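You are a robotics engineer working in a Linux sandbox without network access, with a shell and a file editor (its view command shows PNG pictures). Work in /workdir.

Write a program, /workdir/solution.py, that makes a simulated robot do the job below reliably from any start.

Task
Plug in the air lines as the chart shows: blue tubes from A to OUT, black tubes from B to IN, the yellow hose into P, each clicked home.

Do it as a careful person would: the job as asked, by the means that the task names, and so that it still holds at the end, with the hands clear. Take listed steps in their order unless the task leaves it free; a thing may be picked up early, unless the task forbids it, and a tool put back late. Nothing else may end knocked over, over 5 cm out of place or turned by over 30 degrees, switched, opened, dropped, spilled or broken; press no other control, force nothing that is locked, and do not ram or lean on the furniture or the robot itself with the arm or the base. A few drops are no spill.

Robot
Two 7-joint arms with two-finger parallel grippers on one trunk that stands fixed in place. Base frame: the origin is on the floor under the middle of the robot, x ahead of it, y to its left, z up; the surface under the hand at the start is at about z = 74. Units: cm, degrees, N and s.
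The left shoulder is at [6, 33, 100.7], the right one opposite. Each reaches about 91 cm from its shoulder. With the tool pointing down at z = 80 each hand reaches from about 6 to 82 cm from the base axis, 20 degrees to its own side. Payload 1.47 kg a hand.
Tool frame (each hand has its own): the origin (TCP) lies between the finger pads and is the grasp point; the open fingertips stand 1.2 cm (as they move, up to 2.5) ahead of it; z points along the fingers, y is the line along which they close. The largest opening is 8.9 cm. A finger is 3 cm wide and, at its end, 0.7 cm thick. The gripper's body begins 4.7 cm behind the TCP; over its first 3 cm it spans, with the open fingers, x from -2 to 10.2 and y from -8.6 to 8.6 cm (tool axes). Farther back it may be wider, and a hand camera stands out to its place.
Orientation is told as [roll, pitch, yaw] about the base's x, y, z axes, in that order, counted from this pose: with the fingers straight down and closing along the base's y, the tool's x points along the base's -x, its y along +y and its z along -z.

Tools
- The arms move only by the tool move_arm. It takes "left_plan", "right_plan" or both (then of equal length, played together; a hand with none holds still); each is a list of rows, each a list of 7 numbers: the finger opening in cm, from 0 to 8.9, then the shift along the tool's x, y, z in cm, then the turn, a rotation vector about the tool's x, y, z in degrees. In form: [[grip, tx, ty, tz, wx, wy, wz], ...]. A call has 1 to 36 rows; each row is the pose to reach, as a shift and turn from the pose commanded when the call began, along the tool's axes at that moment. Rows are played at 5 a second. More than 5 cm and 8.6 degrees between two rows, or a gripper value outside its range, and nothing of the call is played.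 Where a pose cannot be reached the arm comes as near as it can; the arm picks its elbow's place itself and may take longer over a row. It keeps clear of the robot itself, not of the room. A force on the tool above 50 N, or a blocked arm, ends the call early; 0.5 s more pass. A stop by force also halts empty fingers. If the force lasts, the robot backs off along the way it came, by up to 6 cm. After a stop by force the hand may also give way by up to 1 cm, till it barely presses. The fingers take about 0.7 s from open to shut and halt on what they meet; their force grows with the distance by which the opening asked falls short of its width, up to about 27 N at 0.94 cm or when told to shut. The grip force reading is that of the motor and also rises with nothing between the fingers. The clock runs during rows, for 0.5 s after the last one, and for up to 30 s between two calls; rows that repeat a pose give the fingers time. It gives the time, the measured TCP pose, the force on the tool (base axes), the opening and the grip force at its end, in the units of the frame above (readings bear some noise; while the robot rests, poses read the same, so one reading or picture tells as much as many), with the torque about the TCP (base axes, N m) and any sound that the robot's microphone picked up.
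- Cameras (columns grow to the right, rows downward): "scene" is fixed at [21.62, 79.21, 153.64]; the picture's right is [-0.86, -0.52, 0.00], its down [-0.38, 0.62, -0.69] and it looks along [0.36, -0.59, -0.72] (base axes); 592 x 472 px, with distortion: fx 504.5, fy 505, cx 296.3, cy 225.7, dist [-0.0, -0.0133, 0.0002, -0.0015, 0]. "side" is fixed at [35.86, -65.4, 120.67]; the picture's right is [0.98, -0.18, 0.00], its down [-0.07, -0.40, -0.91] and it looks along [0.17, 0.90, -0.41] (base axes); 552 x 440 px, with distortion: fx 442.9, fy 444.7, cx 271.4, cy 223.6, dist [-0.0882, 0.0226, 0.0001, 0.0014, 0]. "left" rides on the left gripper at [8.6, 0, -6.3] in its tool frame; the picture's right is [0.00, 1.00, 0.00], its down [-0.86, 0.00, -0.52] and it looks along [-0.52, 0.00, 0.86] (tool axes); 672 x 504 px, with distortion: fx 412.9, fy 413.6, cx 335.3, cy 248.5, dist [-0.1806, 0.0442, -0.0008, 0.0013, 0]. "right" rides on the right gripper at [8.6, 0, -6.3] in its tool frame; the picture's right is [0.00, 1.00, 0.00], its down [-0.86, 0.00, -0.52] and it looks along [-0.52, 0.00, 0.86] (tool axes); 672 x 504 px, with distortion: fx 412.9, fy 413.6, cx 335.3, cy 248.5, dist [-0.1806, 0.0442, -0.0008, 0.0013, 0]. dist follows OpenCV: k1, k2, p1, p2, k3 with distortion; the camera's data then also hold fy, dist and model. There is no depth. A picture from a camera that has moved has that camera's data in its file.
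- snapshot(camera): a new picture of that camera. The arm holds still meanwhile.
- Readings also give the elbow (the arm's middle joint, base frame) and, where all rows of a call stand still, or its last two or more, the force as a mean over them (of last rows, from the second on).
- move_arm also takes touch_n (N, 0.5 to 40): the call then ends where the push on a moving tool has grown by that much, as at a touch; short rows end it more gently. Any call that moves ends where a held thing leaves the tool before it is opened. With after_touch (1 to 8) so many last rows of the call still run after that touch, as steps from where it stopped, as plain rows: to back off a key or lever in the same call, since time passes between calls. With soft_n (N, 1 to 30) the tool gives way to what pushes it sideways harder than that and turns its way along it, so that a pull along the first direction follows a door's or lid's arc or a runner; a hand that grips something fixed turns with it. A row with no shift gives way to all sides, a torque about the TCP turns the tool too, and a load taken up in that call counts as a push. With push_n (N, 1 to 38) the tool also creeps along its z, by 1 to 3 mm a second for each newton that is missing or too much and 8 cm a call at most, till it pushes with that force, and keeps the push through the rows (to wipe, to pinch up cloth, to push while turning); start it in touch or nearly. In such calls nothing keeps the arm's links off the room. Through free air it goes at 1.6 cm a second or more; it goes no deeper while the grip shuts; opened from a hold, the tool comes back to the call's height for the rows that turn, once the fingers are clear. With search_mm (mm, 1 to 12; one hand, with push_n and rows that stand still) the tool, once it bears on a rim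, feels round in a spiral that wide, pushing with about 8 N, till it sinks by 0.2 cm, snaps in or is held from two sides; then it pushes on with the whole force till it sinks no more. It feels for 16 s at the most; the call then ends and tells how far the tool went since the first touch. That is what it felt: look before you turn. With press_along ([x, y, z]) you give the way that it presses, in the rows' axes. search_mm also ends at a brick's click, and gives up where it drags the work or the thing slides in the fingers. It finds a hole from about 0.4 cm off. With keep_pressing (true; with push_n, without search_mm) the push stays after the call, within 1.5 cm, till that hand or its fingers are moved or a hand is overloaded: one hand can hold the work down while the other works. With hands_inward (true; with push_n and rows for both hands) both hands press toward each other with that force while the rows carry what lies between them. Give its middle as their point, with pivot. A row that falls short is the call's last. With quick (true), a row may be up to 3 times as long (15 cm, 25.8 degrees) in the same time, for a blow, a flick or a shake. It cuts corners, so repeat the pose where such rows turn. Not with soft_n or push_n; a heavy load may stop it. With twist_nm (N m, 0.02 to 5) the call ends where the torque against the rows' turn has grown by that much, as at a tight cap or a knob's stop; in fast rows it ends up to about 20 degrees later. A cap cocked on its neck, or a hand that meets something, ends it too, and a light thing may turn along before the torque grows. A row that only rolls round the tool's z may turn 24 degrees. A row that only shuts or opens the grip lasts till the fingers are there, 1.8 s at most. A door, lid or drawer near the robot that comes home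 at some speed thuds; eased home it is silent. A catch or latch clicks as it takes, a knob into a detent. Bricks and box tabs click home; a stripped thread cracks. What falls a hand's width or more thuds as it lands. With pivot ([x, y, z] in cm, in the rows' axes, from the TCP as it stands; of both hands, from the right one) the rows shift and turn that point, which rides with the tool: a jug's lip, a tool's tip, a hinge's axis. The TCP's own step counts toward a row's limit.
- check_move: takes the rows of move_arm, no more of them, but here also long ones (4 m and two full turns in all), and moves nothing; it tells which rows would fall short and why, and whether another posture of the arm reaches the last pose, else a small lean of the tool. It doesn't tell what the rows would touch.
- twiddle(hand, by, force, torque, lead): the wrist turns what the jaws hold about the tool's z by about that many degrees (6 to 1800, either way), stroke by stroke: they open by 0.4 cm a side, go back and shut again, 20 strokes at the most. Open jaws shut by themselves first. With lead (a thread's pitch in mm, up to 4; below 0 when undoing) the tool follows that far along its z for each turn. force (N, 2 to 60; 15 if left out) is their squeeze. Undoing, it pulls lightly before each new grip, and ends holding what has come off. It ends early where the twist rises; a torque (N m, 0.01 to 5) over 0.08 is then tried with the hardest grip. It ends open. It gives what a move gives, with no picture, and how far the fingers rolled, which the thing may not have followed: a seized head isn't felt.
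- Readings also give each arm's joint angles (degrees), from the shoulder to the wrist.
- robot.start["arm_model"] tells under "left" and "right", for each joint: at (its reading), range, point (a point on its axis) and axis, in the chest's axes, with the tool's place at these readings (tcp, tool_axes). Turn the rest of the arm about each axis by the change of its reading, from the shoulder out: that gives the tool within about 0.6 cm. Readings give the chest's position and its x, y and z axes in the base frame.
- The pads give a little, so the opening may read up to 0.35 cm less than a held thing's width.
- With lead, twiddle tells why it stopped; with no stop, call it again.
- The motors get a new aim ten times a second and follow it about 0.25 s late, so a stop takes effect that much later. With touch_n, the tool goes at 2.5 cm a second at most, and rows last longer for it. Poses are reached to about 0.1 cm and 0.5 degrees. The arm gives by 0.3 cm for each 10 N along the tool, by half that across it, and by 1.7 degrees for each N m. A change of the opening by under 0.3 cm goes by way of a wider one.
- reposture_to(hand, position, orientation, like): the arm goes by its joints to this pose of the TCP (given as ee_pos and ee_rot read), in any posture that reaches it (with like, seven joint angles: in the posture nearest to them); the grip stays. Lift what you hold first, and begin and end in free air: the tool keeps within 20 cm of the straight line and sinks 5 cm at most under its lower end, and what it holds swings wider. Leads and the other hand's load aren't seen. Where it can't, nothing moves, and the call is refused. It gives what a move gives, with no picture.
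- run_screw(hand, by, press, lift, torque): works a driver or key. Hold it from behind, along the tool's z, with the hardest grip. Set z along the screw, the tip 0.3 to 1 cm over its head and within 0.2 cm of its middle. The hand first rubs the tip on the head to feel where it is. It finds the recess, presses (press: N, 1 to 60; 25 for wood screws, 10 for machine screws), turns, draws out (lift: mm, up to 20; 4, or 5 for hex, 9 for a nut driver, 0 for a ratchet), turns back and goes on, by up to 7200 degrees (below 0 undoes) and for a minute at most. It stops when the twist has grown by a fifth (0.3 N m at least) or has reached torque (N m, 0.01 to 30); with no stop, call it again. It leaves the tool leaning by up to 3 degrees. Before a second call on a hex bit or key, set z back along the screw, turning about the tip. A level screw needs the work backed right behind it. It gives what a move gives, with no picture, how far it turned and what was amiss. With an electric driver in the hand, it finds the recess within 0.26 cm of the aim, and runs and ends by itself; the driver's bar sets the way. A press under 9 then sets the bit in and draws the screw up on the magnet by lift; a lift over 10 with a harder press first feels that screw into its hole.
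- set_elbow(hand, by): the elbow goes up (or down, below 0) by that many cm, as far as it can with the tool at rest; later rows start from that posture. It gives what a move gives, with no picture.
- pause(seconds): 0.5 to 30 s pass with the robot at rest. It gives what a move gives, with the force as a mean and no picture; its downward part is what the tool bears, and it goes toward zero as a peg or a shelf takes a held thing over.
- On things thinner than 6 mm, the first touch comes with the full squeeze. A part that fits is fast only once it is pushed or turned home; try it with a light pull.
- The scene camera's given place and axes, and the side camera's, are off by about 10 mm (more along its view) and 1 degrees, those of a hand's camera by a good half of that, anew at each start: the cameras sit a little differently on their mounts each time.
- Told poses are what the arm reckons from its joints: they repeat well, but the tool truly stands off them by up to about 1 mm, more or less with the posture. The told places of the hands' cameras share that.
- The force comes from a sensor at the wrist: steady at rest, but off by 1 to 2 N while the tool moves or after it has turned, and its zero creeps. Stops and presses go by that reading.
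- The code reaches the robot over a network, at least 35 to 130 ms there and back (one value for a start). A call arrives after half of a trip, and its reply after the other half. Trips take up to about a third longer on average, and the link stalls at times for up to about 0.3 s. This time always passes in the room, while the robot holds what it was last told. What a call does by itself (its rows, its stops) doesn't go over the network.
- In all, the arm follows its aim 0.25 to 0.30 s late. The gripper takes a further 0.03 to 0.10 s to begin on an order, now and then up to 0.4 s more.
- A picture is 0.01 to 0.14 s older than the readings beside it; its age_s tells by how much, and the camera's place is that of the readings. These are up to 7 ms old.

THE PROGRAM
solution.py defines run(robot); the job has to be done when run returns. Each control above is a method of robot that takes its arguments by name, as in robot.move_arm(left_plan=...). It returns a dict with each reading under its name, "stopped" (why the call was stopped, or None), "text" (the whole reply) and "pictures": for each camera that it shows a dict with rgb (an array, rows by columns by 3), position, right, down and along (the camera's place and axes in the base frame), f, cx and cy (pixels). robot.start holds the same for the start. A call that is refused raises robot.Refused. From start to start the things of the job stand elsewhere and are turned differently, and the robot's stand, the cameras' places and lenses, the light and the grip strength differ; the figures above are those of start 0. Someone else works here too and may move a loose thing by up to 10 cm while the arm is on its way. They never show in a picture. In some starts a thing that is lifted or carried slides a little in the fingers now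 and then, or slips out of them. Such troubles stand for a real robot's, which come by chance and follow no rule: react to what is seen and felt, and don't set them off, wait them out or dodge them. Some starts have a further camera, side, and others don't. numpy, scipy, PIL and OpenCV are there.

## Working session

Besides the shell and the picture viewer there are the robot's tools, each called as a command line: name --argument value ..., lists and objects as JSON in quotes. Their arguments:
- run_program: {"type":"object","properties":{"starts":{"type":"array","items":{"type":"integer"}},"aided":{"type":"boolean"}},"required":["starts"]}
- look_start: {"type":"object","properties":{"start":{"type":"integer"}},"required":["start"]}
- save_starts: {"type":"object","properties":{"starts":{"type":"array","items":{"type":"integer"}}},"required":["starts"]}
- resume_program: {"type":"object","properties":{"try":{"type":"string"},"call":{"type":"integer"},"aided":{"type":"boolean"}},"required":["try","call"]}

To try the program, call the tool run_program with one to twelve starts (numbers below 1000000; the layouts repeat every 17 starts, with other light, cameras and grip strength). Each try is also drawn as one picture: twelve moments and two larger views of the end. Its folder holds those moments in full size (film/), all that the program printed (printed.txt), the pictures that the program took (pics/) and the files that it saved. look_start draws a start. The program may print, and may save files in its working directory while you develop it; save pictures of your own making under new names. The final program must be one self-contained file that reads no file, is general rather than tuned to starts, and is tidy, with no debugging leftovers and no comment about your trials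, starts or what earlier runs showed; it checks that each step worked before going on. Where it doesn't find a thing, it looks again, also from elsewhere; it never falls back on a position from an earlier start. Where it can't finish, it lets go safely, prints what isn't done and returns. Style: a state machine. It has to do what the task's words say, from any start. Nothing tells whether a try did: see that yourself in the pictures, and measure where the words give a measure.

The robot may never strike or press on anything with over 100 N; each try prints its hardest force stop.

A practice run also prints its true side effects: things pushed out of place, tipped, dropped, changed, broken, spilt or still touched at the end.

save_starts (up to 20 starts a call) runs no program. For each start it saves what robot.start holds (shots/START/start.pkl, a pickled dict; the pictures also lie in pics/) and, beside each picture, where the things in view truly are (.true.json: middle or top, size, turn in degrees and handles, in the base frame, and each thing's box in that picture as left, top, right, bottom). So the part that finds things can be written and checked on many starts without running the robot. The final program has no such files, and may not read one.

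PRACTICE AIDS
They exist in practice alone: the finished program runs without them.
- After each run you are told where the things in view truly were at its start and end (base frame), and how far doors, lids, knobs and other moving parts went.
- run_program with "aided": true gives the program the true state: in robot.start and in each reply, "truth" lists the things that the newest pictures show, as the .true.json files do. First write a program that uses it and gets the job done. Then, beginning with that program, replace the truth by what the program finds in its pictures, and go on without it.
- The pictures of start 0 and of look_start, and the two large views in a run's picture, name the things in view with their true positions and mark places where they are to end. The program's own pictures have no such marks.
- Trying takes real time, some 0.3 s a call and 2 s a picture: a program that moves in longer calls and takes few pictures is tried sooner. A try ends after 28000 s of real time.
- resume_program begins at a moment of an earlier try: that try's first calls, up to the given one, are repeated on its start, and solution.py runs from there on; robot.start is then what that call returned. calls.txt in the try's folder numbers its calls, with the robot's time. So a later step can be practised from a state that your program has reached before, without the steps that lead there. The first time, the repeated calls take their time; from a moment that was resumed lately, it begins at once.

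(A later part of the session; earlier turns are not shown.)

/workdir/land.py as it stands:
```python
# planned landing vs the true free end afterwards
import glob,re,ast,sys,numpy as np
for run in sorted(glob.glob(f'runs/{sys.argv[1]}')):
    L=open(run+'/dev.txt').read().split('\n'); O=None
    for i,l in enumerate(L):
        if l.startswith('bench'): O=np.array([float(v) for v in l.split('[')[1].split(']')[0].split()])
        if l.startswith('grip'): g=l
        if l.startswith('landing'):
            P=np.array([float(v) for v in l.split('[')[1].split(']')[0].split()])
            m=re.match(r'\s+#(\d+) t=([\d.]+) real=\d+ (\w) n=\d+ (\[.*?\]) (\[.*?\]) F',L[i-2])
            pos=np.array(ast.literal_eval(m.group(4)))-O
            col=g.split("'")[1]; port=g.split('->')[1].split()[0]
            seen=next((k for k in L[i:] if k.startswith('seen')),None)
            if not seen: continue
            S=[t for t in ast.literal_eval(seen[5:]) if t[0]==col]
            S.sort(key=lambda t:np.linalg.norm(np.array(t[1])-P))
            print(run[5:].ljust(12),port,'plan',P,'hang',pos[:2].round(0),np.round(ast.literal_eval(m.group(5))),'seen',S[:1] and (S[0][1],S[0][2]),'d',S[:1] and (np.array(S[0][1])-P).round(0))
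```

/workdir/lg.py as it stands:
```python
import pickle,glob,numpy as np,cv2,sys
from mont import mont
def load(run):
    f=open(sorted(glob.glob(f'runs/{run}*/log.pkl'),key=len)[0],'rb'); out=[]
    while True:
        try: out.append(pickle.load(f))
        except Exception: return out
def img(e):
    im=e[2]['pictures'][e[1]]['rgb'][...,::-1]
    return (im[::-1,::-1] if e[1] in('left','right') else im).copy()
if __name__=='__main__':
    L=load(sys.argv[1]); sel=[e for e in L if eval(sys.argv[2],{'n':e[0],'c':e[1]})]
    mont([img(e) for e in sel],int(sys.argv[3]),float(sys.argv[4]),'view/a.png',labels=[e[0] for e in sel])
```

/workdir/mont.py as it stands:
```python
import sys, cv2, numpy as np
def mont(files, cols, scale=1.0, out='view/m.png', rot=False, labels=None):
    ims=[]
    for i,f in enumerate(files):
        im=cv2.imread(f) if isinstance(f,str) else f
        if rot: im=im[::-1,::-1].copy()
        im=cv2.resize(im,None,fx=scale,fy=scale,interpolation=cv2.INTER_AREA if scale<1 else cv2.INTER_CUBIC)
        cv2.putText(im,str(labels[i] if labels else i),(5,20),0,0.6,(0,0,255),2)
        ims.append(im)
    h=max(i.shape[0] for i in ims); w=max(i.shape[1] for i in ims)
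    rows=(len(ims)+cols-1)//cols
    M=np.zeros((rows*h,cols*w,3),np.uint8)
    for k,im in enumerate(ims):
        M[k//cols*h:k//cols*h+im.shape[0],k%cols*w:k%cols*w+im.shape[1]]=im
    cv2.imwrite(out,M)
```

run_program --starts '[128,129,130,131,132,133,134,135]'

```text
start 128: the program ran to its end; ended at 628 s after 298 calls; force stops 0; side effects: none; picture: runs/044_start128/film.png
truly, at the start (base frame, cm): blue air tube middle [32.6, 40.1, 74.4]; blue air plug middle [35.2, 17.8, 74.7], turned -173.0 degrees; blue air plug middle [30.1, 62.3, 74.7], turned 7.0 degrees; black air tube middle [38.6, 24.5, 74.4]; black air plug middle [38.5, 2.2, 74.7], turned 180.0 degrees; black air plug middle [38.5, 46.9, 74.7], turned 0.0 degrees; blue air tube middle [49.5, 43.4, 74.5]; blue air plug middle [50.7, 21.2, 74.8], turned -171.0 degrees; blue air plug middle [49.0, 65.8, 74.7], turned 0.0 degrees; black air tube middle [50.4, 31.3, 74.4]; black air plug middle [48.5, 9.1, 74.7], turned 176.0 degrees; black air plug middle [52.4, 53.6, 74.7], turned -5.0 degrees; yellow air hose middle [39.6, -13.1, 74.8]; yellow air plug middle [47.0, -4.5, 74.8], turned -93.0 degrees; air line chart middle [77.8, 25.0, 91.6], turned -90.0 degrees
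truly, at the end (base frame, cm): blue air tube middle [44.4, 44.6, 78.2]; blue air plug middle [53.9, 58.0, 79.8], turned -90.0 degrees; blue air plug middle [53.9, 30.0, 79.8], turned -91.0 degrees; black air tube middle [42.2, 41.1, 77.8]; black air plug middle [53.9, 46.0, 79.8], turned -90.0 degrees; black air plug middle [53.9, 34.8, 79.8], turned -90.0 degrees; blue air tube middle [42.7, 9.2, 76.8]; blue air plug middle [53.8, 3.9, 79.8], turned -90.0 degrees; blue air plug middle [53.8, 15.2, 79.8], turned -91.0 degrees; black air tube middle [44.9, 6.7, 78.1]; black air plug middle [53.8, -8.0, 79.8], turned -90.0 degrees; black air plug middle [53.8, 20.0, 79.7], turned -90.0 degrees; yellow air hose middle [46.9, 3.0, 77.6]; yellow air plug middle [53.8, 24.9, 79.8], turned -86.0 degrees; white bottle middle [51.7, -75.5, 85.0], turned -61.0 degrees; white bottle middle [51.4, -80.7, 85.0], turned -90.0 degrees
All air lines are plugged in.

start 129: the program ran to its end; ended at 593 s after 292 calls; force stops 0; side effects: none; picture: runs/044_start129/film.png
truly, at the start (base frame, cm): blue air tube middle [41.5, 24.3, 74.4]; blue air plug middle [42.5, 2.2, 74.7], turned 177.0 degrees; blue air plug middle [39.6, 46.5, 74.7], turned 2.0 degrees; black air tube middle [42.1, 31.9, 74.6]; black air plug middle [36.6, 10.6, 74.7], turned 157.0 degrees; black air plug middle [42.0, 54.0, 74.7], turned 8.0 degrees; blue air tube middle [52.5, 26.1, 74.4]; blue air plug middle [48.9, 4.1, 74.7], turned 171.0 degrees; blue air plug middle [55.0, 48.4, 74.7], turned -4.0 degrees; black air tube middle [56.8, 43.1, 74.4]; black air plug middle [58.8, 20.9, 74.7], turned -175.0 degrees; black air plug middle [54.7, 65.4, 74.7], turned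 5.0 degrees; yellow air hose middle [44.6, -12.9, 74.8]; yellow air plug middle [52.0, -3.5, 74.8], turned -89.0 degrees
truly, at the end (base frame, cm): blue air tube middle [47.6, 10.7, 76.9]; blue air plug middle [58.8, 4.0, 79.8], turned -90.0 degrees; blue air plug middle [58.8, 15.2, 79.8], turned -91.0 degrees; black air tube middle [47.1, 41.1, 78.1]; black air plug middle [58.9, 46.0, 79.8], turned -90.0 degrees; black air plug middle [58.8, 34.8, 79.8], turned -91.0 degrees; blue air tube middle [49.2, 43.8, 78.2]; blue air plug middle [58.9, 58.0, 79.8], turned -90.0 degrees; blue air plug middle [58.8, 30.0, 79.8], turned -91.0 degrees; black air tube middle [49.9, 6.8, 78.2]; black air plug middle [58.8, -8.0, 79.8], turned -91.0 degrees; black air plug middle [58.9, 20.0, 79.8], turned -90.0 degrees; yellow air hose middle [51.9, 3.0, 77.7]; yellow air plug middle [58.8, 24.9, 79.8], turned -86.0 degrees; white bottle middle [56.7, -75.5, 85.0], turned -61.0 degrees; white bottle middle [56.4, -80.7, 85.0], turned -90.0 degrees
All air lines are plugged in.

start 130: the program ran to its end; ended at 594 s after 282 calls; force stops 0; side effects: none; picture: runs/044_start130/film.png
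truly, at the start (base frame, cm): blue air tube middle [40.4, 18.1, 74.4]; blue air plug middle [41.3, -4.3, 74.7], turned -178.0 degrees; blue air plug middle [39.6, 40.4, 74.7], turned 2.0 degrees; black air tube middle [45.5, 5.8, 74.4]; black air plug middle [44.4, -16.6, 74.7], turned 178.0 degrees; black air plug middle [46.3, 28.1, 74.7], turned -2.0 degrees; blue air tube middle [60.2, 20.8, 74.4]; blue air plug middle [63.6, -1.2, 74.7], turned -171.0 degrees; blue air plug middle [55.9, 42.8, 74.7], turned 10.0 degrees; black air tube middle [58.8, 10.8, 74.4]; black air plug middle [59.7, -11.5, 74.7], turned -178.0 degrees; black air plug middle [58.7, 33.2, 74.8], turned 0.0 degrees; yellow air hose middle [50.7, -29.2, 74.8]; yellow air plug middle [59.3, -18.5, 74.8], turned -95.0 degrees
truly, at the end (base frame, cm): blue air tube middle [52.6, -9.4, 76.8]; blue air plug middle [63.8, -16.0, 79.8], turned -90.0 degrees; blue air plug middle [63.8, -4.8, 79.8], turned -91.0 degrees; black air tube middle [52.2, 21.0, 77.6]; black air plug middle [63.8, 26.0, 79.8], turned -90.0 degrees; black air plug middle [63.8, 14.8, 79.8], turned -90.0 degrees; blue air tube middle [54.2, 23.8, 77.8]; blue air plug middle [63.9, 38.0, 79.8], turned -90.0 degrees; blue air plug middle [63.8, 10.0, 79.8], turned -91.0 degrees; black air tube middle [54.9, -13.3, 78.2]; black air plug middle [63.8, -28.0, 79.8], turned -91.0 degrees; black air plug middle [63.8, 0.0, 79.8], turned -90.0 degrees; yellow air hose middle [56.9, -17.0, 77.7]; yellow air plug middle [63.8, 4.9, 79.8], turned -86.0 degrees
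All air lines are plugged in.

start 131: the program ran to its end; ended at 676 s after 310 calls; force stops 0; side effects: none; picture: runs/044_start131/film.png
truly, at the start (base frame, cm): blue air tube middle [28.9, 13.3, 74.4]; blue air plug middle [33.2, -8.7, 74.7], turned -169.0 degrees; blue air plug middle [24.8, 35.2, 74.7], turned 11.0 degrees; black air tube middle [39.3, 29.3, 74.4]; black air plug middle [37.5, 7.0, 74.7], turned 176.0 degrees; black air plug middle [40.7, 51.6, 74.7], turned -4.0 degrees; blue air tube middle [47.9, 19.6, 74.4]; blue air plug middle [42.1, -1.9, 74.7], turned 167.0 degrees; blue air plug middle [52.3, 41.5, 74.7], turned -9.0 degrees; black air tube middle [46.5, 28.1, 74.5]; black air plug middle [49.9, 6.2, 74.8], turned -166.0 degrees; black air plug middle [45.9, 50.5, 74.7], turned -3.0 degrees; yellow air hose middle [41.7, -21.5, 74.8]; yellow air plug middle [52.2, -14.2, 74.8], turned -97.0 degrees; air line chart middle [77.5, 13.5, 91.6], turned -88.0 degrees
truly, at the end (base frame, cm): blue air tube middle [42.6, 0.6, 76.8]; blue air plug middle [53.8, -6.0, 79.8], turned -90.0 degrees; blue air plug middle [53.8, 5.2, 79.8], turned -91.0 degrees; black air tube middle [42.2, 31.0, 77.6]; black air plug middle [53.8, 36.0, 79.8], turned -90.0 degrees; black air plug middle [53.8, 24.8, 79.8], turned -89.0 degrees; blue air tube middle [44.6, 33.8, 78.1]; blue air plug middle [53.8, 20.0, 79.8], turned -90.0 degrees; blue air plug middle [53.8, 48.0, 79.8], turned -90.0 degrees; black air tube middle [44.9, -3.3, 78.2]; black air plug middle [53.8, -18.0, 79.8], turned -91.0 degrees; black air plug middle [53.8, 10.0, 79.8], turned -90.0 degrees; yellow air hose middle [46.8, -7.0, 77.7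]; yellow air plug middle [53.8, 14.9, 79.8], turned -86.0 degrees; white bottle middle [51.7, -85.5, 85.0], turned -61.0 degrees; white bottle middle [51.5, -90.7, 85.0], turned -90.0 degrees
All air lines are plugged in.

start 132: the program ran to its end; ended at 649 s after 311 calls; force stops 0; side effects: none; picture: runs/044_start132/film.png
truly, at the start (base frame, cm): blue air tube middle [43.4, 21.8, 74.4]; blue air plug middle [38.9, -0.1, 74.7], turned 168.0 degrees; blue air plug middle [48.0, 43.6, 74.7], turned -12.0 degrees; black air tube middle [44.2, 2.8, 74.4]; black air plug middle [40.3, -19.3, 74.7], turned 170.0 degrees; black air plug middle [47.8, 24.8, 74.7], turned -10.0 degrees; blue air tube middle [53.4, 17.0, 74.4]; blue air plug middle [53.3, -5.3, 74.7], turned -180.0 degrees; blue air plug middle [53.1, 39.4, 74.7], turned 0.0 degrees; black air tube middle [61.2, 23.7, 74.4]; black air plug middle [59.1, 1.4, 74.7], turned 174.0 degrees; black air plug middle [63.4, 45.9, 74.7], turned -6.0 degrees; yellow air hose middle [50.6, -32.6, 74.8]; yellow air plug middle [59.6, -22.8, 74.8], turned -83.0 degrees
truly, at the end (base frame, cm): blue air tube middle [52.6, -9.4, 76.9]; blue air plug middle [63.8, -16.0, 79.8], turned -90.0 degrees; blue air plug middle [63.8, -4.8, 79.8], turned -90.0 degrees; black air tube middle [55.0, -13.1, 78.3]; black air plug middle [63.8, -28.0, 79.8], turned -91.0 degrees; black air plug middle [63.8, 0.0, 79.8], turned -89.0 degrees; blue air tube middle [54.1, 23.7, 78.1]; blue air plug middle [63.9, 37.9, 79.8], turned -90.0 degrees; blue air plug middle [63.8, 10.0, 79.8], turned -91.0 degrees; black air tube middle [52.2, 19.6, 78.1]; black air plug middle [63.9, 26.0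, 79.8], turned -90.0 degrees; black air plug middle [63.8, 14.8, 79.8], turned -89.0 degrees; yellow air hose middle [56.9, -17.0, 77.8]; yellow air plug middle [63.8, 4.9, 79.8], turned -86.0 degrees
All air lines are plugged in.

start 133: the program ran to its end; ended at 607 s after 286 calls; force stops 0; side effects: none; picture: runs/044_start133/film.png
truly, at the start (base frame, cm): blue air tube middle [34.3, 23.5, 74.4]; blue air plug middle [34.9, 1.2, 74.7], turned -179.0 degrees; blue air plug middle [33.8, 45.9, 74.7], turned 1.0 degrees; black air tube middle [52.2, 23.5, 74.4]; black air plug middle [55.3, 1.4, 74.7], turned -174.0 degrees; black air plug middle [47.8, 45.4, 74.7], turned 12.0 degrees; blue air tube middle [42.6, 17.1, 74.4]; blue air plug middle [46.7, -4.9, 74.7], turned -169.0 degrees; blue air plug middle [38.1, 39.0, 74.7], turned 11.0 degrees; black air tube middle [58.0, 8.4, 74.4]; black air plug middle [59.1, -13.9, 74.7], turned -177.0 degrees; black air plug middle [56.7, 30.7, 74.7], turned 3.0 degrees; yellow air hose middle [46.4, -26.8, 74.8]; yellow air plug middle [56.4, -19.3, 74.8], turned -97.0 degrees
truly, at the end (base frame, cm): blue air tube middle [49.3, 29.5, 78.1]; blue air plug middle [58.9, 43.0, 79.8], turned -89.0 degrees; blue air plug middle [58.8, 15.0, 79.8], turned -91.0 degrees; black air tube middle [47.2, 26.0, 77.8]; black air plug middle [58.9, 31.0, 79.8], turned -90.0 degrees; black air plug middle [58.8, 19.8, 79.8], turned -90.0 degrees; blue air tube middle [47.7, -5.9, 76.8]; blue air plug middle [58.8, -11.1, 79.8], turned -89.0 degrees; blue air plug middle [58.7, 0.2, 79.8], turned -91.0 degrees; black air tube middle [49.9, -8.2, 78.1]; black air plug middle [58.8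, -23.0, 79.8], turned -91.0 degrees; black air plug middle [58.8, 5.0, 79.8], turned -90.0 degrees; yellow air hose middle [51.9, -12.0, 77.6]; yellow air plug middle [58.8, 9.9, 79.8], turned -86.0 degrees; white bottle middle [56.7, -90.5, 85.0], turned -61.0 degrees
All air lines are plugged in.

start 134: the program ran to its end; ended at 629 s after 307 calls; force stops 0; side effects: none; picture: runs/044_start134/film.png
truly, at the start (base frame, cm): blue air tube middle [42.3, 33.4, 74.4]; blue air plug middle [40.1, 11.1, 74.7], turned 176.0 degrees; blue air plug middle [44.9, 55.7, 74.7], turned -6.0 degrees; black air tube middle [47.4, 14.5, 74.4]; black air plug middle [47.8, -7.7, 74.7], turned 175.0 degrees; black air plug middle [43.7, 36.4, 74.7], turned 11.0 degrees; blue air tube middle [55.2, 29.9, 74.4]; blue air plug middle [54.7, 7.6, 74.7], turned 179.0 degrees; blue air plug middle [55.2, 52.3, 74.7], turned -1.0 degrees; black air tube middle [45.7, 16.9, 74.6]; black air plug middle [42.4, -5.1, 74.7], turned 175.0 degrees; black air plug middle [50.5, 38.7, 74.7], turned -15.0 degrees; yellow air hose middle [46.7, -22.8, 74.8]; yellow air plug middle [57.2, -15.6, 74.8], turned -92.0 degrees
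truly, at the end (base frame, cm): blue air tube middle [47.6, 0.6, 76.8]; blue air plug middle [58.8, -6.0, 79.8], turned -90.0 degrees; blue air plug middle [58.8, 5.2, 79.7], turned -91.0 degrees; black air tube middle [47.4, 31.0, 77.8]; black air plug middle [58.9, 24.8, 79.8], turned -90.0 degrees; black air plug middle [58.9, 36.0, 79.8], turned -90.0 degrees; blue air tube middle [49.2, 33.7, 77.9]; blue air plug middle [58.9, 48.0, 79.8], turned -90.0 degrees; blue air plug middle [58.9, 20.0, 79.8], turned -91.0 degrees; black air tube middle [49.8, -3.4, 78.2]; black air plug middle [58.8, -18.0, 79.8], turned -91.0 degrees; black air plug middle [58.8, 10.0, 79.8], turned -89.0 degrees; yellow air hose middle [51.8, -7.0, 77.7]; yellow air plug middle [58.8, 14.8, 79.8], turned -86.0 degrees; white bottle middle [56.7, -85.5, 85.0], turned -61.0 degrees; white bottle middle [56.4, -90.7, 85.0], turned -90.0 degrees
All air lines are plugged in.

start 135: the program ran to its end; ended at 582 s after 282 calls; force stops 0; side effects: none; picture: runs/044_start135/film.png
truly, at the start (base frame, cm): blue air tube middle [37.7, 14.8, 74.4]; blue air plug middle [38.0, -7.5, 74.7], turned -179.0 degrees; blue air plug middle [37.4, 37.2, 74.7], turned 1.0 degrees; black air tube middle [42.4, 14.3, 74.4]; black air plug middle [39.8, -7.9, 74.7], turned 172.0 degrees; black air plug middle [43.4, 36.6, 74.7], turned -1.0 degrees; blue air tube middle [45.6, 12.1, 74.4]; blue air plug middle [43.4, -10.0, 74.7], turned 175.0 degrees; blue air plug middle [47.1, 34.4, 74.7], turned -5.0 degrees; black air tube middle [55.6, 22.1, 74.4]; black air plug middle [59.1, 0.1, 74.7], turned -171.0 degrees; black air plug middle [52.1, 44.2, 74.7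], turned 9.0 degrees; yellow air hose middle [45.0, -25.0, 74.8]; yellow air plug middle [52.7, -13.0, 74.8], turned -87.0 degrees
truly, at the end (base frame, cm): blue air tube middle [47.6, -4.4, 76.9]; blue air plug middle [58.8, -11.0, 79.8], turned -90.0 degrees; blue air plug middle [58.8, 0.2, 79.8], turned -90.0 degrees; black air tube middle [50.0, -8.0, 78.3]; black air plug middle [58.8, -23.0, 79.8], turned -90.0 degrees; black air plug middle [58.8, 5.0, 79.8], turned -90.0 degrees; blue air tube middle [49.2, 28.8, 77.9]; blue air plug middle [58.8, 43.0, 79.8], turned -90.0 degrees; blue air plug middle [58.8, 15.0, 79.8], turned -91.0 degrees; black air tube middle [47.2, 24.7, 77.8]; black air plug middle [58.8, 31.0, 79.8], turned -91.0 degrees; black air plug middle [58.8, 19.8, 79.8], turned -90.0 degrees; yellow air hose middle [52.0, -11.9, 77.8]; yellow air plug middle [58.8, 9.9, 79.8], turned -86.0 degrees; white bottle middle [56.7, -90.5, 85.0], turned -61.0 degrees
All air lines are plugged in.
```

View /workdir/runs/044_start131/film.png

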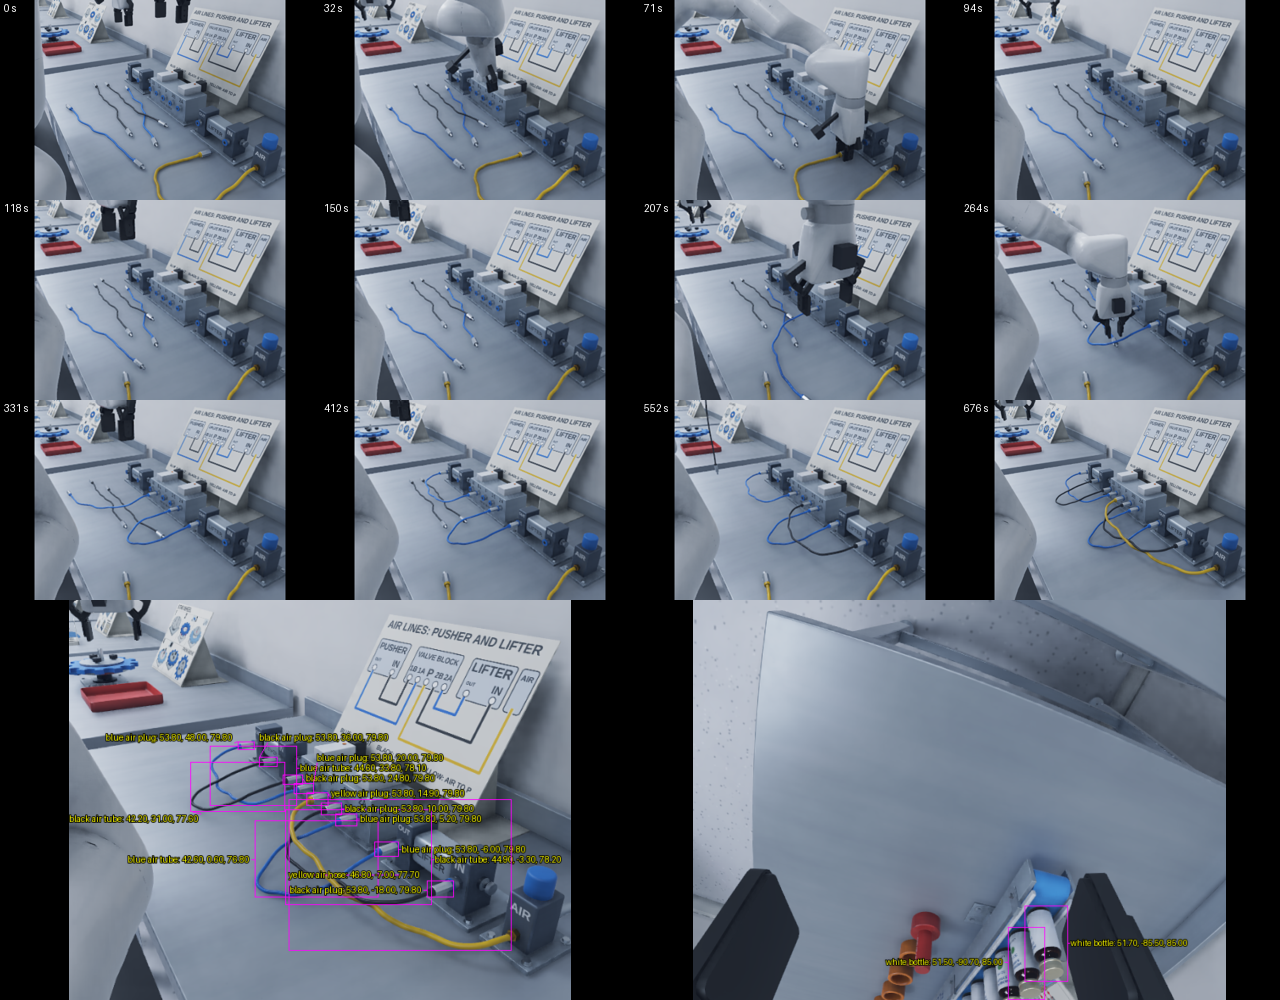

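```bash
cd /workdir; cat ins.py; python3 ins.py '044*' | tail -90; python3 land.py '044*'; grep -c thud runs/04[34]*/dev.txt
```

```text
import glob,re,ast,sys,numpy as np
for run in sorted(glob.glob(f'runs/{sys.argv[1]}')):
    L=open(run+'/dev.txt').read().split('\n'); O=None; held=None; port=''
    for i,l in enumerate(L):
        if l.startswith('bench'): O=np.array([float(v) for v in l.split('[')[1].split(']')[0].split()])
        if l.startswith('grip'): port=l.split('->')[1].split('depth')[0].strip(); dep=l.split('depth')[1]
        if ' snap ' in l and '[' in l:
            T=ast.literal_eval(l[l.index('['):]); h=[t for t in T if 82<t[1][2]<87]
            if h and last is not None: held=(np.round(np.array(h[0][1])-last,2).tolist(),h[0][2],h[0][3],lastrot)
        m=re.match(r'\s+#(\d+) t=([\d.]+) real=\d+ (\w) n=\d+ (\[.*?\]) (\[.*?\]) F (\[.*?\])',l)
        if m:
            pos=np.array(ast.literal_eval(m.group(4))); t=float(m.group(2))
            if 'first touch' in l or 'snap\'' in l:
                w=re.search(r'first touch\': (\[.*?\])',l); nx=re.search(r' F (\[.*?\])',L[i+1])
                print(run[5:],m.group(1),f'{port:11}','CLICK' if "'snap" in l else '-----',f'x={pos[0]-O[0]:.2f} dyz={pos[1]-last[1]:.2f},{pos[2]-last[2]:.2f} rot',m.group(5),'went',w and w.group(1),f'dt={t-lt:.1f}','pull',nx and nx.group(1).split(',')[0][1:],'held',held and held[:3])
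            last=pos; lastrot=m.group(5); lt=t
044_start128 81 2A          CLICK x=-2.00 dyz=-0.14,-0.04 rot [0.6, 3.5, 0.1] went [0.79, -0.02, 0.11] dt=4.3 pull 6.34 held None
044_start128 100 lifter OUT  CLICK x=-2.05 dyz=0.11,0.13 rot [-1.6, 3.4, -0.3] went [0.79, 0.06, 0.06] dt=4.4 pull 5.92 held None
044_start128 128 1A          CLICK x=-2.08 dyz=-0.04,-0.03 rot [0.0, 2.8, -0.1] went [0.77, -0.01, 0.03] dt=4.6 pull 6.69 held None
044_start128 173 pusher OUT  CLICK x=-1.93 dyz=-0.01,-0.01 rot [29.7, 2.5, 1.3] went [1.02, -0.01, 0.01] dt=4.0 pull 5.69 held None
044_start128 199 2B          CLICK x=-1.82 dyz=-0.08,-0.23 rot [0.5, 9.6, 0.2] went [1.55, 0.02, -0.01] dt=9.3 pull 5.75 held None
044_start128 218 lifter IN   CLICK x=-1.93 dyz=0.05,0.09 rot [-0.7, 2.8, -0.2] went [0.99, 0.01, 0.04] dt=4.0 pull 6.37 held None
044_start128 246 1B          CLICK x=-1.99 dyz=0.00,-0.06 rot [0.1, 3.5, -0.2] went [0.79, -0.01, 0.12] dt=5.0 pull 7.45 held None
044_start128 264 pusher IN   CLICK x=-1.92 dyz=0.02,0.00 rot [14.5, 3.8, 0.8] went [0.84, 0.03, -0.01] dt=4.5 pull 5.78 held None
044_start128 287 P           CLICK x=-2.05 dyz=-0.10,0.06 rot [1.1, 2.5, 1.1] went [0.97, -0.08, 0.04] dt=3.7 pull 6.74 held None
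044_start129 82 2A          CLICK x=-1.77 dyz=-0.18,0.12 rot [0.9, 4.3, 0.3] went [1.45, -0.2, 0.24] dt=6.2 pull 6.66 held None
044_start129 101 lifter OUT  CLICK x=-1.95 dyz=-0.02,0.05 rot [-1.8, 3.4, -0.3] went [0.79, 0.05, 0.05] dt=4.7 pull 8.24 held None
044_start129 144 1A          CLICK x=-1.76 dyz=-0.21,0.21 rot [0.2, 3.2, 0.3] went [1.39, -0.18, 0.35] dt=6.4 pull 7.11 held None
044_start129 168 pusher OUT  CLICK x=-1.82 dyz=-0.16,0.01 rot [29.1, 2.7, 1.4] went [1.23, -0.02, 0.04] dt=3.9 pull 6.91 held None
044_start129 193 2B          CLICK x=-1.76 dyz=-0.14,0.08 rot [-0.2, 3.3, -0.5] went [0.73, 0.0, 0.09] dt=4.8 pull 7.32 held None
044_start129 212 lifter IN   CLICK x=-2.23 dyz=0.00,0.10 rot [-1.2, 3.1, -0.1] went [0.78, 0.01, 0.07] dt=5.4 pull 9.59 held None
044_start129 240 1B          CLICK x=-1.75 dyz=-0.14,-0.09 rot [-0.1, 4.3, -0.5] went [1.35, -0.12, 0.06] dt=3.8 pull 6.62 held None
044_start129 258 pusher IN   CLICK x=-1.80 dyz=-0.19,0.13 rot [14.4, 2.0, 0.4] went [0.95, -0.02, 0.07] dt=3.8 pull 6.79 held None
044_start129 281 P           CLICK x=-1.80 dyz=-0.23,0.16 rot [1.1, 2.4, 1.0] went [0.86, -0.08, 0.06] dt=3.9 pull 6.37 held None
044_start130 95 2A          CLICK x=-1.66 dyz=-0.09,-0.09 rot [1.0, 7.2, 0.1] went [1.5, -0.05, -0.08] dt=4.9 pull 9.8 held None
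044_start130 113 lifter OUT  CLICK x=-1.30 dyz=-0.03,-0.06 rot [0.3, 9.4, 0.0] went [1.55, -0.02, -0.07] dt=6.4 pull 6.7 held None
044_start130 139 1A          CLICK x=-1.79 dyz=-0.06,-0.18 rot [0.7, 7.3, 0.2] went [1.58, -0.03, -0.11] dt=7.9 pull 7.33 held None
044_start130 163 pusher OUT  CLICK x=-1.98 dyz=0.00,0.01 rot [4.7, 3.9, 0.2] went [0.89, 0.0, 0.01] dt=4.4 pull 7.65 held None
044_start130 188 2B          CLICK x=-1.79 dyz=-0.15,0.01 rot [1.1, 5.9, -0.1] went [1.02, -0.03, 0.05] dt=5.1 pull 6.88 held None
044_start130 207 lifter IN   CLICK x=-1.93 dyz=-0.06,-0.05 rot [-0.3, 4.4, 0.3] went [1.22, -0.01, -0.05] dt=4.1 pull 6.62 held None
044_start130 233 1B          CLICK x=-1.47 dyz=-0.17,-0.09 rot [0.4, 9.4, 0.0] went [1.41, -0.02, -0.1] dt=6.5 pull 8.33 held None
044_start130 251 pusher IN   CLICK x=-1.74 dyz=-0.04,-0.04 rot [-0.5, 4.3, -0.1] went [1.06, 0.01, -0.06] dt=4.0 pull 7.28 held None
044_start130 272 P           CLICK x=-1.84 dyz=-0.13,0.05 rot [1.8, 4.0, 1.3] went [1.11, -0.1, -0.01] dt=4.1 pull 6.92 held None
044_start131 93 2A          CLICK x=-1.92 dyz=-0.01,0.07 rot [1.0, 4.1, 0.1] went [0.82, -0.03, 0.15] dt=4.6 pull 10.2 held None
044_start131 112 lifter OUT  CLICK x=-1.63 dyz=0.02,-0.01 rot [-0.8, 4.5, 0.3] went [0.94, 0.02, -0.04] dt=5.3 pull 6.19 held None
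044_start131 140 1A          CLICK x=-1.84 dyz=-0.12,0.15 rot [1.3, 4.1, 0.9] went [0.78, -0.07, 0.16] dt=13.6 pull 10.61 held None
044_start131 185 pusher OUT  CLICK x=-1.96 dyz=0.01,0.07 rot [15.7, 3.5, 1.3] went [0.82, -0.02, 0.03] dt=5.1 pull 11.31 held None
044_start131 211 2B          CLICK x=-1.91 dyz=-0.01,0.07 rot [-0.5, 4.5, -0.4] went [0.86, 0.04, 0.15] dt=15.4 pull 9.9 held None
044_start131 230 lifter IN   CLICK x=-1.86 dyz=0.08,0.19 rot [-0.3, 3.6, 0.2] went [0.86, -0.01, 0.03] dt=5.0 pull 7.36 held None
044_start131 258 1B          CLICK x=-1.75 dyz=-0.08,0.05 rot [0.4, 4.3, 0.2] went [0.84, -0.04, 0.03] dt=5.2 pull 10.29 held None
044_start131 276 pusher IN   CLICK x=-1.87 dyz=0.04,-0.05 rot [0.2, 3.5, 0.0] went [0.83, 0.01, -0.02] dt=4.9 pull 11.73 held None
044_start131 299 P           CLICK x=-1.92 dyz=-0.06,0.02 rot [1.4, 3.2, 1.0] went [0.96, -0.07, 0.01] dt=4.1 pull 10.4 held None
044_start132 79 2A          CLICK x=-1.82 dyz=-0.20,0.12 rot [0.5, 3.1, 0.2] went [1.0, -0.02, 0.05] dt=3.9 pull 7.01 held None
044_start132 97 lifter OUT  CLICK x=-1.83 dyz=0.01,-0.03 rot [0.2, 4.9, 0.1] went [0.99, -0.01, -0.08] dt=4.8 pull 9.76 held None
044_start132 139 1A          CLICK x=-1.87 dyz=-0.15,0.09 rot [0.5, 2.9, 0.1] went [0.9, -0.02, 0.04] dt=3.9 pull 7.27 held None
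044_start132 163 pusher OUT  CLICK x=-1.82 dyz=-0.14,0.02 rot [5.7, 2.9, 0.7] went [0.83, -0.05, 0.0] dt=12.0 pull 6.52 held None
044_start132 188 2B          CLICK x=-1.88 dyz=-0.09,0.14 rot [0.5, 2.7, 0.3] went [0.92, -0.02, 0.04] dt=4.0 pull 7.22 held None
044_start132 207 lifter IN   CLICK x=-2.01 dyz=0.04,0.14 rot [-0.4, 3.2, -0.3] went [1.05, -0.01, 0.02] dt=4.0 pull 9.31 held None
044_start132 233 1B          CLICK x=-1.90 dyz=-0.10,0.14 rot [0.0, 3.4, 0.1] went [0.77, 0.0, 0.06] dt=13.3 pull 6.34 held None
044_start132 280 pusher IN   CLICK x=-1.53 dyz=-0.06,0.04 rot [-0.1, 3.3, -0.4] went [1.1, 0.02, -0.01] dt=4.4 pull 7.94 held None
044_start132 301 P           CLICK x=-1.70 dyz=-0.21,0.13 rot [1.5, 3.3, 0.9] went [1.01, -0.07, 0.06] dt=4.1 pull 5.27 held None
044_start133 96 2A          CLICK x=-2.14 dyz=-0.05,0.11 rot [-1.4, 2.6, -0.2] went [0.68, 0.07, 0.04] dt=9.7 pull 4.89 held None
044_start133 115 lifter OUT  CLICK x=-2.02 dyz=-0.01,0.15 rot [0.0, 1.6, 0.7] went [0.7, -0.03, 0.03] dt=11.3 pull 7.2 held None
044_start133 141 1A          CLICK x=-2.12 dyz=-0.16,0.15 rot [0.7, 2.5, 0.2] went [0.75, -0.02, 0.09] dt=4.7 pull 6.6 held None
044_start133 165 pusher OUT  CLICK x=-1.88 dyz=-0.05,0.04 rot [9.7, 2.9, 0.0] went [1.01, 0.02, 0.03] dt=4.0 pull 7.04 held None
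044_start133 190 2B          CLICK x=-2.04 dyz=-0.10,0.13 rot [0.7, 2.9, 0.3] went [0.74, -0.04, 0.07] dt=4.2 pull 5.94 held None
044_start133 209 lifter IN   CLICK x=-1.96 dyz=0.09,0.14 rot [-0.8, 2.6, -0.1] went [0.94, 0.02, 0.07] dt=4.0 pull 8.04 held None
044_start133 236 1B          CLICK x=-1.86 dyz=-0.15,0.12 rot [0.4, 2.0, -0.1] went [0.95, -0.01, 0.05] dt=3.7 pull 6.39 held None
044_start133 254 pusher IN   CLICK x=-1.93 dyz=-0.09,-0.02 rot [0.9, 3.1, 0.3] went [0.73, -0.05, 0.0] dt=12.1 pull 7.08 held None
044_start133 276 P           CLICK x=-2.06 dyz=-0.15,0.08 rot [1.1, 3.0, 0.7] went [0.85, -0.06, 0.13] dt=3.7 pull 6.16 held None
044_start134 95 2A          CLICK x=-1.84 dyz=-0.05,-0.09 rot [0.9, 5.0, 0.6] went [0.97, -0.03, 0.25] dt=4.5 pull 8.17 held None
044_start134 113 lifter OUT  CLICK x=-1.95 dyz=-0.01,-0.03 rot [-1.3, 3.1, -0.3] went [0.98, 0.02, 0.01] dt=3.8 pull 7.7 held None
044_start134 158 1A          CLICK x=-1.83 dyz=0.03,-0.09 rot [-0.9, 3.5, -0.2] went [0.78, 0.05, 0.1] dt=10.5 pull 8.47 held None
044_start134 182 pusher OUT  CLICK x=-1.94 dyz=-0.10,-0.06 rot [15.1, 3.1, 0.7] went [0.76, 0.0, -0.01] dt=4.6 pull 7.63 held None
044_start134 208 2B          CLICK x=-1.70 dyz=-0.03,0.16 rot [1.0, 2.9, 0.2] went [0.92, -0.04, 0.06] dt=4.0 pull 8.3 held None
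044_start134 226 lifter IN   CLICK x=-2.10 dyz=-0.09,0.14 rot [-1.0, 2.3, -0.2] went [1.26, -0.05, 0.11] dt=3.3 pull 8.62 held None
044_start134 256 1B          CLICK x=-2.13 dyz=-0.10,0.10 rot [0.6, 3.1, 0.1] went [0.74, -0.01, 0.03] dt=4.9 pull 8.63 held None
044_start134 274 pusher IN   CLICK x=-1.65 dyz=0.06,0.04 rot [-0.4, 3.5, -0.1] went [0.82, 0.01, 0.02] dt=4.8 pull 8.89 held None
044_start134 297 P           CLICK x=-1.89 dyz=-0.12,0.08 rot [1.0, 1.9, 1.1] went [0.93, -0.07, 0.06] dt=3.6 pull 7.14 held None
044_start135 92 2A          CLICK x=-2.09 dyz=-0.07,0.07 rot [0.7, 4.2, 0.4] went [1.02, -0.03, 0.15] dt=3.9 pull 6.27 held None
044_start135 110 lifter OUT  CLICK x=-2.01 dyz=0.09,-0.01 rot [-0.3, 3.4, -0.2] went [0.91, 0.0, -0.04] dt=4.2 pull 7.05 held None
044_start135 136 1A          CLICK x=-2.07 dyz=-0.13,-0.06 rot [0.7, 5.0, 0.0] went [0.9, -0.03, 0.1] dt=5.0 pull 6.83 held None
044_start135 161 pusher OUT  CLICK x=-1.72 dyz=-0.03,-0.08 rot [9.1, 5.8, 1.1] went [1.07, 0.02, -0.07] dt=6.9 pull 8.11 held None
044_start135 186 2B          CLICK x=-2.07 dyz=-0.04,0.06 rot [0.7, 3.2, 0.0] went [0.93, -0.05, 0.0] dt=3.9 pull 6.02 held None
044_start135 205 lifter IN   CLICK x=-2.08 dyz=-0.03,-0.05 rot [0.5, 3.1, 0.2] went [0.88, -0.05, -0.06] dt=12.1 pull 7.68 held None
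044_start135 232 1B          CLICK x=-2.04 dyz=-0.09,-0.06 rot [0.1, 3.5, 0.0] went [1.01, -0.01, 0.11] dt=3.8 pull 6.83 held None
044_start135 250 pusher IN   CLICK x=-1.81 dyz=-0.04,-0.04 rot [-0.1, 2.8, -0.1] went [1.02, 0.0, -0.02] dt=3.9 pull 7.56 held None
044_start135 272 P           CLICK x=-1.82 dyz=-0.14,0.04 rot [1.5, 2.8, 1.0] went [0.99, -0.08, 0.02] dt=4.2 pull 6.76 held None
044_start128 2A plan [-21.5 -40.1] hang [-16. -31.] [-10.   5.  59.] seen ([-24.1, -38.7], -82) d [-3.  1.]
044_start128 1A plan [-20.   32.7] hang [-13.  39.] [-32. -22.  38.] seen ([-21.2, 33.2], 70) d [-1.  0.]
044_start128 2B plan [-18.8 -36.7] hang [-14. -28.] [-10.  -0.  65.] seen ([-18.5, -34.8], -66) d [0. 2.]
044_start128 1B plan [-24.1  38.5] hang [-18.  45.] [-32. -22.  49.] seen ([-22.2, 36.9], 75) d [ 2. -2.]
044_start129 2A plan [-21.5 -40.1] hang [-16. -32.] [-15.   9.  58.] seen ([-19.3, -38.4], -68) d [2. 2.]
044_start129 1A plan [-24.1  33.7] hang [-17.  40.] [-33. -22.  39.] seen ([-25.1, 31.9], 84) d [-1. -2.]
044_start129 2B plan [-18.8 -36.7] hang [-14. -28.] [-15.   0.  65.] seen ([-18.2, -36.0], -70) d [1. 1.]
044_start129 1B plan [-24.1  38.5] hang [-18.  45.] [-32. -21.  44.] seen ([-21.4, 39.1], 76) d [3. 1.]
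044_start130 2A plan [-22.4 -36. ] hang [-17. -27.] [-40.  -0.  55.] seen ([-22.5, -38.5], -78) d [-0. -2.]
044_start130 1A plan [-24.1  33.7] hang [-14.  36.] [-36. -12.   8.] seen ([-24.3, 32.3], 84) d [-0. -1.]
044_start130 2B plan [-20.  -32.7] hang [-15. -23.] [-35.   8.  54.] seen ([-22.8, -32.2], -78) d [-3.  0.]
044_start130 1B plan [-22.4  36. ] hang [-13.  39.] [-33. -22.  13.] seen ([-25.2, 36.3], 86) d [-3.  0.]
044_start131 2A plan [-18.8 -41.5] hang [-14. -32.] [-25.   9.  61.] seen ([-21.7, -38.8], -76) d [-3.  3.]
044_start131 1A plan [-24.1  33.7] hang [-15.  38.] [-40.   0.  17.] seen ([-27.1, 33.5], 94) d [-3. -0.]
044_start131 2B plan [-18.8 -36.7] hang [-14. -28.] [-20.   4.  63.] seen ([-18.4, -35.1], -68) d [0. 2.]
044_start131 1B plan [-24.1  38.5] hang [-15.  44.] [-40.   0.  24.] seen ([-25.8, 36.6], 87) d [-2. -2.]
044_start132 2A plan [-22.4 -36. ] hang [-17. -27.] [-40.  -0.  55.] seen ([-21.7, -38.5], -75) d [ 1. -2.]
044_start132 1A plan [-21.5  35.3] hang [-12.  38.] [-32. -21.  13.] seen ([-20.2, 33.9], 74) d [ 1. -1.]
044_start132 2B plan [-20.  -32.7] hang [-15. -24.] [-36.   8.  54.] seen ([-23.4, -34.5], -86) d [-3. -2.]
044_start132 1B plan [-20.   37.5] hang [-11.  40.] [-32. -22.  13.] seen [] d []
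044_start133 2A plan [-18.8 -41.5] hang [-13. -33.] [-36.  12.  56.] seen ([-21.0, -40.0], -74) d [-2.  2.]
044_start133 1A plan [-18.8  36.7] hang [-10.  40.] [-32. -22.  19.] seen ([-18.1, 34.8], 64) d [ 1. -2.]
044_start133 2B plan [-18.8 -36.7] hang [-14. -28.] [-30.   8.  60.] seen ([-19.3, -35.0], -70) d [-0.  2.]
044_start133 1B plan [-21.5  40.1] hang [-13.  45.] [-32. -22.  26.] seen ([-22.6, 37.1], 78) d [-1. -3.]
044_start134 2A plan [-18.8 -41.5] hang [-14. -33.] [-30.   9.  60.] seen ([-19.1, -38.8], -68) d [-0.  3.]
044_start134 1A plan [-18.8  36.7] hang [-11.  41.] [-32. -22.  26.] seen ([-14.7, 31.6], 57) d [ 4. -5.]
044_start134 2B plan [-16.  -37.9] hang [-12. -29.] [-26.  13.  64.] seen ([-19.9, -34.3], -70) d [-4.  4.]
044_start134 1B plan [-16.   42.7] hang [-9. 48.] [-29. -27.  32.] seen ([-13.9, 40.1], 54) d [ 2. -3.]
044_start135 2A plan [-21.5 -40.1] hang [-15. -32.] [-36.   8.  54.] seen ([-21.1, -39.0], -76) d [0. 1.]
044_start135 1A plan [-24.1  33.7] hang [-14.  36.] [-40.   0.   5.] seen ([-25.1, 31.9], 84) d [-1. -2.]
044_start135 2B plan [-18.8 -36.7] hang [-14. -28.] [-30.   8.  60.] seen ([-18.5, -34.7], -68) d [0. 2.]
044_start135 1B plan [-18.8  41.5] hang [-11.  46.] [-32. -21.  26.] seen ([-17.2, 38.7], 62) d [ 2. -3.]
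runs/043_start119/dev.txt:0
runs/043_start120/dev.txt:0
runs/043_start121/dev.txt:0
runs/043_start122/dev.txt:0
runs/043_start123/dev.txt:0
runs/043_start124/dev.txt:0
runs/043_start125/dev.txt:0
runs/043_start126/dev.txt:0
runs/043_start127/dev.txt:0
runs/044_start128/dev.txt:0
runs/044_start129/dev.txt:0
runs/044_start130/dev.txt:0
runs/044_start131/dev.txt:0
runs/044_start132/dev.txt:0
runs/044_start133/dev.txt:0
runs/044_start134/dev.txt:0
runs/044_start135/dev.txt:0
```

```bash
cd /workdir; python3 sh.py 044_start132 225 290; echo; echo; python3 sh.py 043_start123 | tail -14
```

```text
grip left ('black', [-1.6, 40.8], 84, 0.72) 1.05 0.0 0.0  room 1.15 strain 0.0 -> 1B depth -0.02
== LAY_OUT  # 225 landing [-20.   37.5]
== INSERT  # 230 == SURVEY  # 237 seen []
== CHOOSE  # 240 == SURVEY  # 240 seen [('yellow', [-28.3, -20.0], 82, 0.76)]
== CHOOSE  # 254 == SURVEY  # 254 seen [('yellow', [-28.2, -20.1], 82, 0.78), ('black', [-24.4, 38.8], 86, 0.4)]
== CHOOSE  # 269 grip left ('black', [-24.4, 38.8], 86, 0.4) 1.05 0.0 0.0  room 0.96 strain 0.0 -> pusher IN depth -0.02
== PICK  # 269 grip left ('black', [-24.4, 38.8], 86, 0.4) 1.05 0.0 0.0  room 0.96 strain 0.0 -> pusher IN depth 0.03
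== CARRY  # 275 == INSERT  # 277 == SURVEY  # 284 seen [('yellow', [-28.3, -20.0], 82, 0.75)]
== CHOOSE  # 290 grip left ('yellow', [-28.3, -20.0], 82, 0.75) 1.05 0.0 0.0  room 1.09 strain 0.0 -> P depth 0.03
== PICK  # 290 

== CHOOSE  # 219 grip right ('black', [-11.0, -33.7], -48, 0.83) 1.05 0.0 0.0  room 1.15 strain 0.0 -> lifter IN depth 0.04
== PICK  # 219 grip right ('black', [-11.0, -33.7], -48, 0.83) 1.05 0.0 0.0  room 1.15 strain 0.0 -> lifter IN depth -0.03
== CARRY  # 225 == INSERT  # 227 == SURVEY  # 234 seen [('black', [-11.7, -2.5], -87, 0.89), ('yellow', [-25.6, -27.2], 68, 0.85), ('black', [-14.3, 41.8], 87, 0.65)]
== CHOOSE  # 243 grip left ('black', [-14.3, 41.8], 87, 0.65) 1.05 0.0 0.0  room 1.15 strain 0.0 -> 1B depth -0.03
== PICK  # 243 grip left ('black', [-14.3, 41.8], 87, 0.65) 1.05 0.0 0.0  room 1.15 strain 0.0 -> 1B depth 0.02
== LAY_OUT  # 249 landing [-24.1  38.5]
== INSERT  # 254 == SURVEY  # 261 seen []
== CHOOSE  # 264 == SURVEY  # 264 seen [('yellow', [-25.6, -27.2], 69, 0.83), ('black', [-25.4, 38.4], 88, 0.65)]
== CHOOSE  # 278 grip left ('black', [-25.4, 38.4], 88, 0.65) 1.05 0.0 0.0  room 0.73 strain 0.0 -> pusher IN depth 0.02
== PICK  # 278 grip left ('black', [-25.4, 38.4], 88, 0.65) 1.05 0.0 0.0  room 0.73 strain 0.0 -> pusher IN depth 0.02
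== CARRY  # 284 == INSERT  # 286 == SURVEY  # 293 seen [('yellow', [-25.6, -27.2], 68, 0.85)]
== CHOOSE  # 301 grip left ('yellow', [-25.6, -27.2], 68, 0.85) 1.05 0.0 0.0  room 1.14 strain 0.0 -> P depth 0.02
== PICK  # 301 grip left ('yellow', [-25.6, -27.2], 68, 0.85) 1.05 0.0 0.0  room 1.14 strain 0.0 -> P depth -0.12
== CARRY  # 307 == INSERT  # 309 == SURVEY  # 316 == INSPECT  # 316 == FINISH  # 321 
```

```bash
cd /workdir; python3 lg.py 044_start132 "238<=n<=270" 4 0.55; cat t_miss.py
```

```text
import sys,re,glob,ast,numpy as np,cv2
from lg import load
from mont import mont
from solution import *
class R: start={}
ims=[];labels=[]
for run in [r[5:] for p in sys.argv[1:] for r in sorted(glob.glob('runs/'+p))]:
    T=open(f'runs/{run}/dev.txt').read().split('\n'); L=None
    for i,l in enumerate(T):
        if l.startswith('landing'):
            free=np.array([float(v) for v in l.split('[')[1].split(']')[0].split()])
            j=next((k for k in range(i,len(T)) if T[k].startswith('seen')),None)
            if j is None or not T[j+2].startswith('== SURVEY'): continue
            k=next(k for k in range(i+2,j) if ' snap ' in T[k]); n=int(T[k].split()[0][1:])
            L=L or {e[0]:e for e in load(run)}; e=L[n]; m=e[3]
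            h=Hand(R,e[1]); h.frame=Frame(m['origin'],m['yaw']); h.camera_error=m['errors'][e[1]]; h.reply=e[2]; h.picture=lambda:e[2]['pictures'][e[1]]
            tm=h.map_table(free,(15.,15.)); P=tm.plugs()
            nxt=next(t for t in T[j+1:] if t.startswith('seen'))
            print(run,n,free,[(p.colour,p.at(1.95).round(1).tolist(),round(p.yaw),round(p.score,2)) for p in P],'| next',[t for t in ast.literal_eval(nxt[5:]) if np.linalg.norm(t[1]-free)<14])
            x,y=np.meshgrid(free[0]+np.arange(12,-12,-.08),free[1]+np.arange(12,-12,-.08),indexing='ij')
            ims.append(tm.view.sample(np.stack([x,y,np.full_like(x,.75)],-1))[0].astype(np.uint8)[...,::-1].copy()); labels.append(run[4:])
mont(ims,4,1.0,'view/a.png',labels=labels); print('drawn')
```

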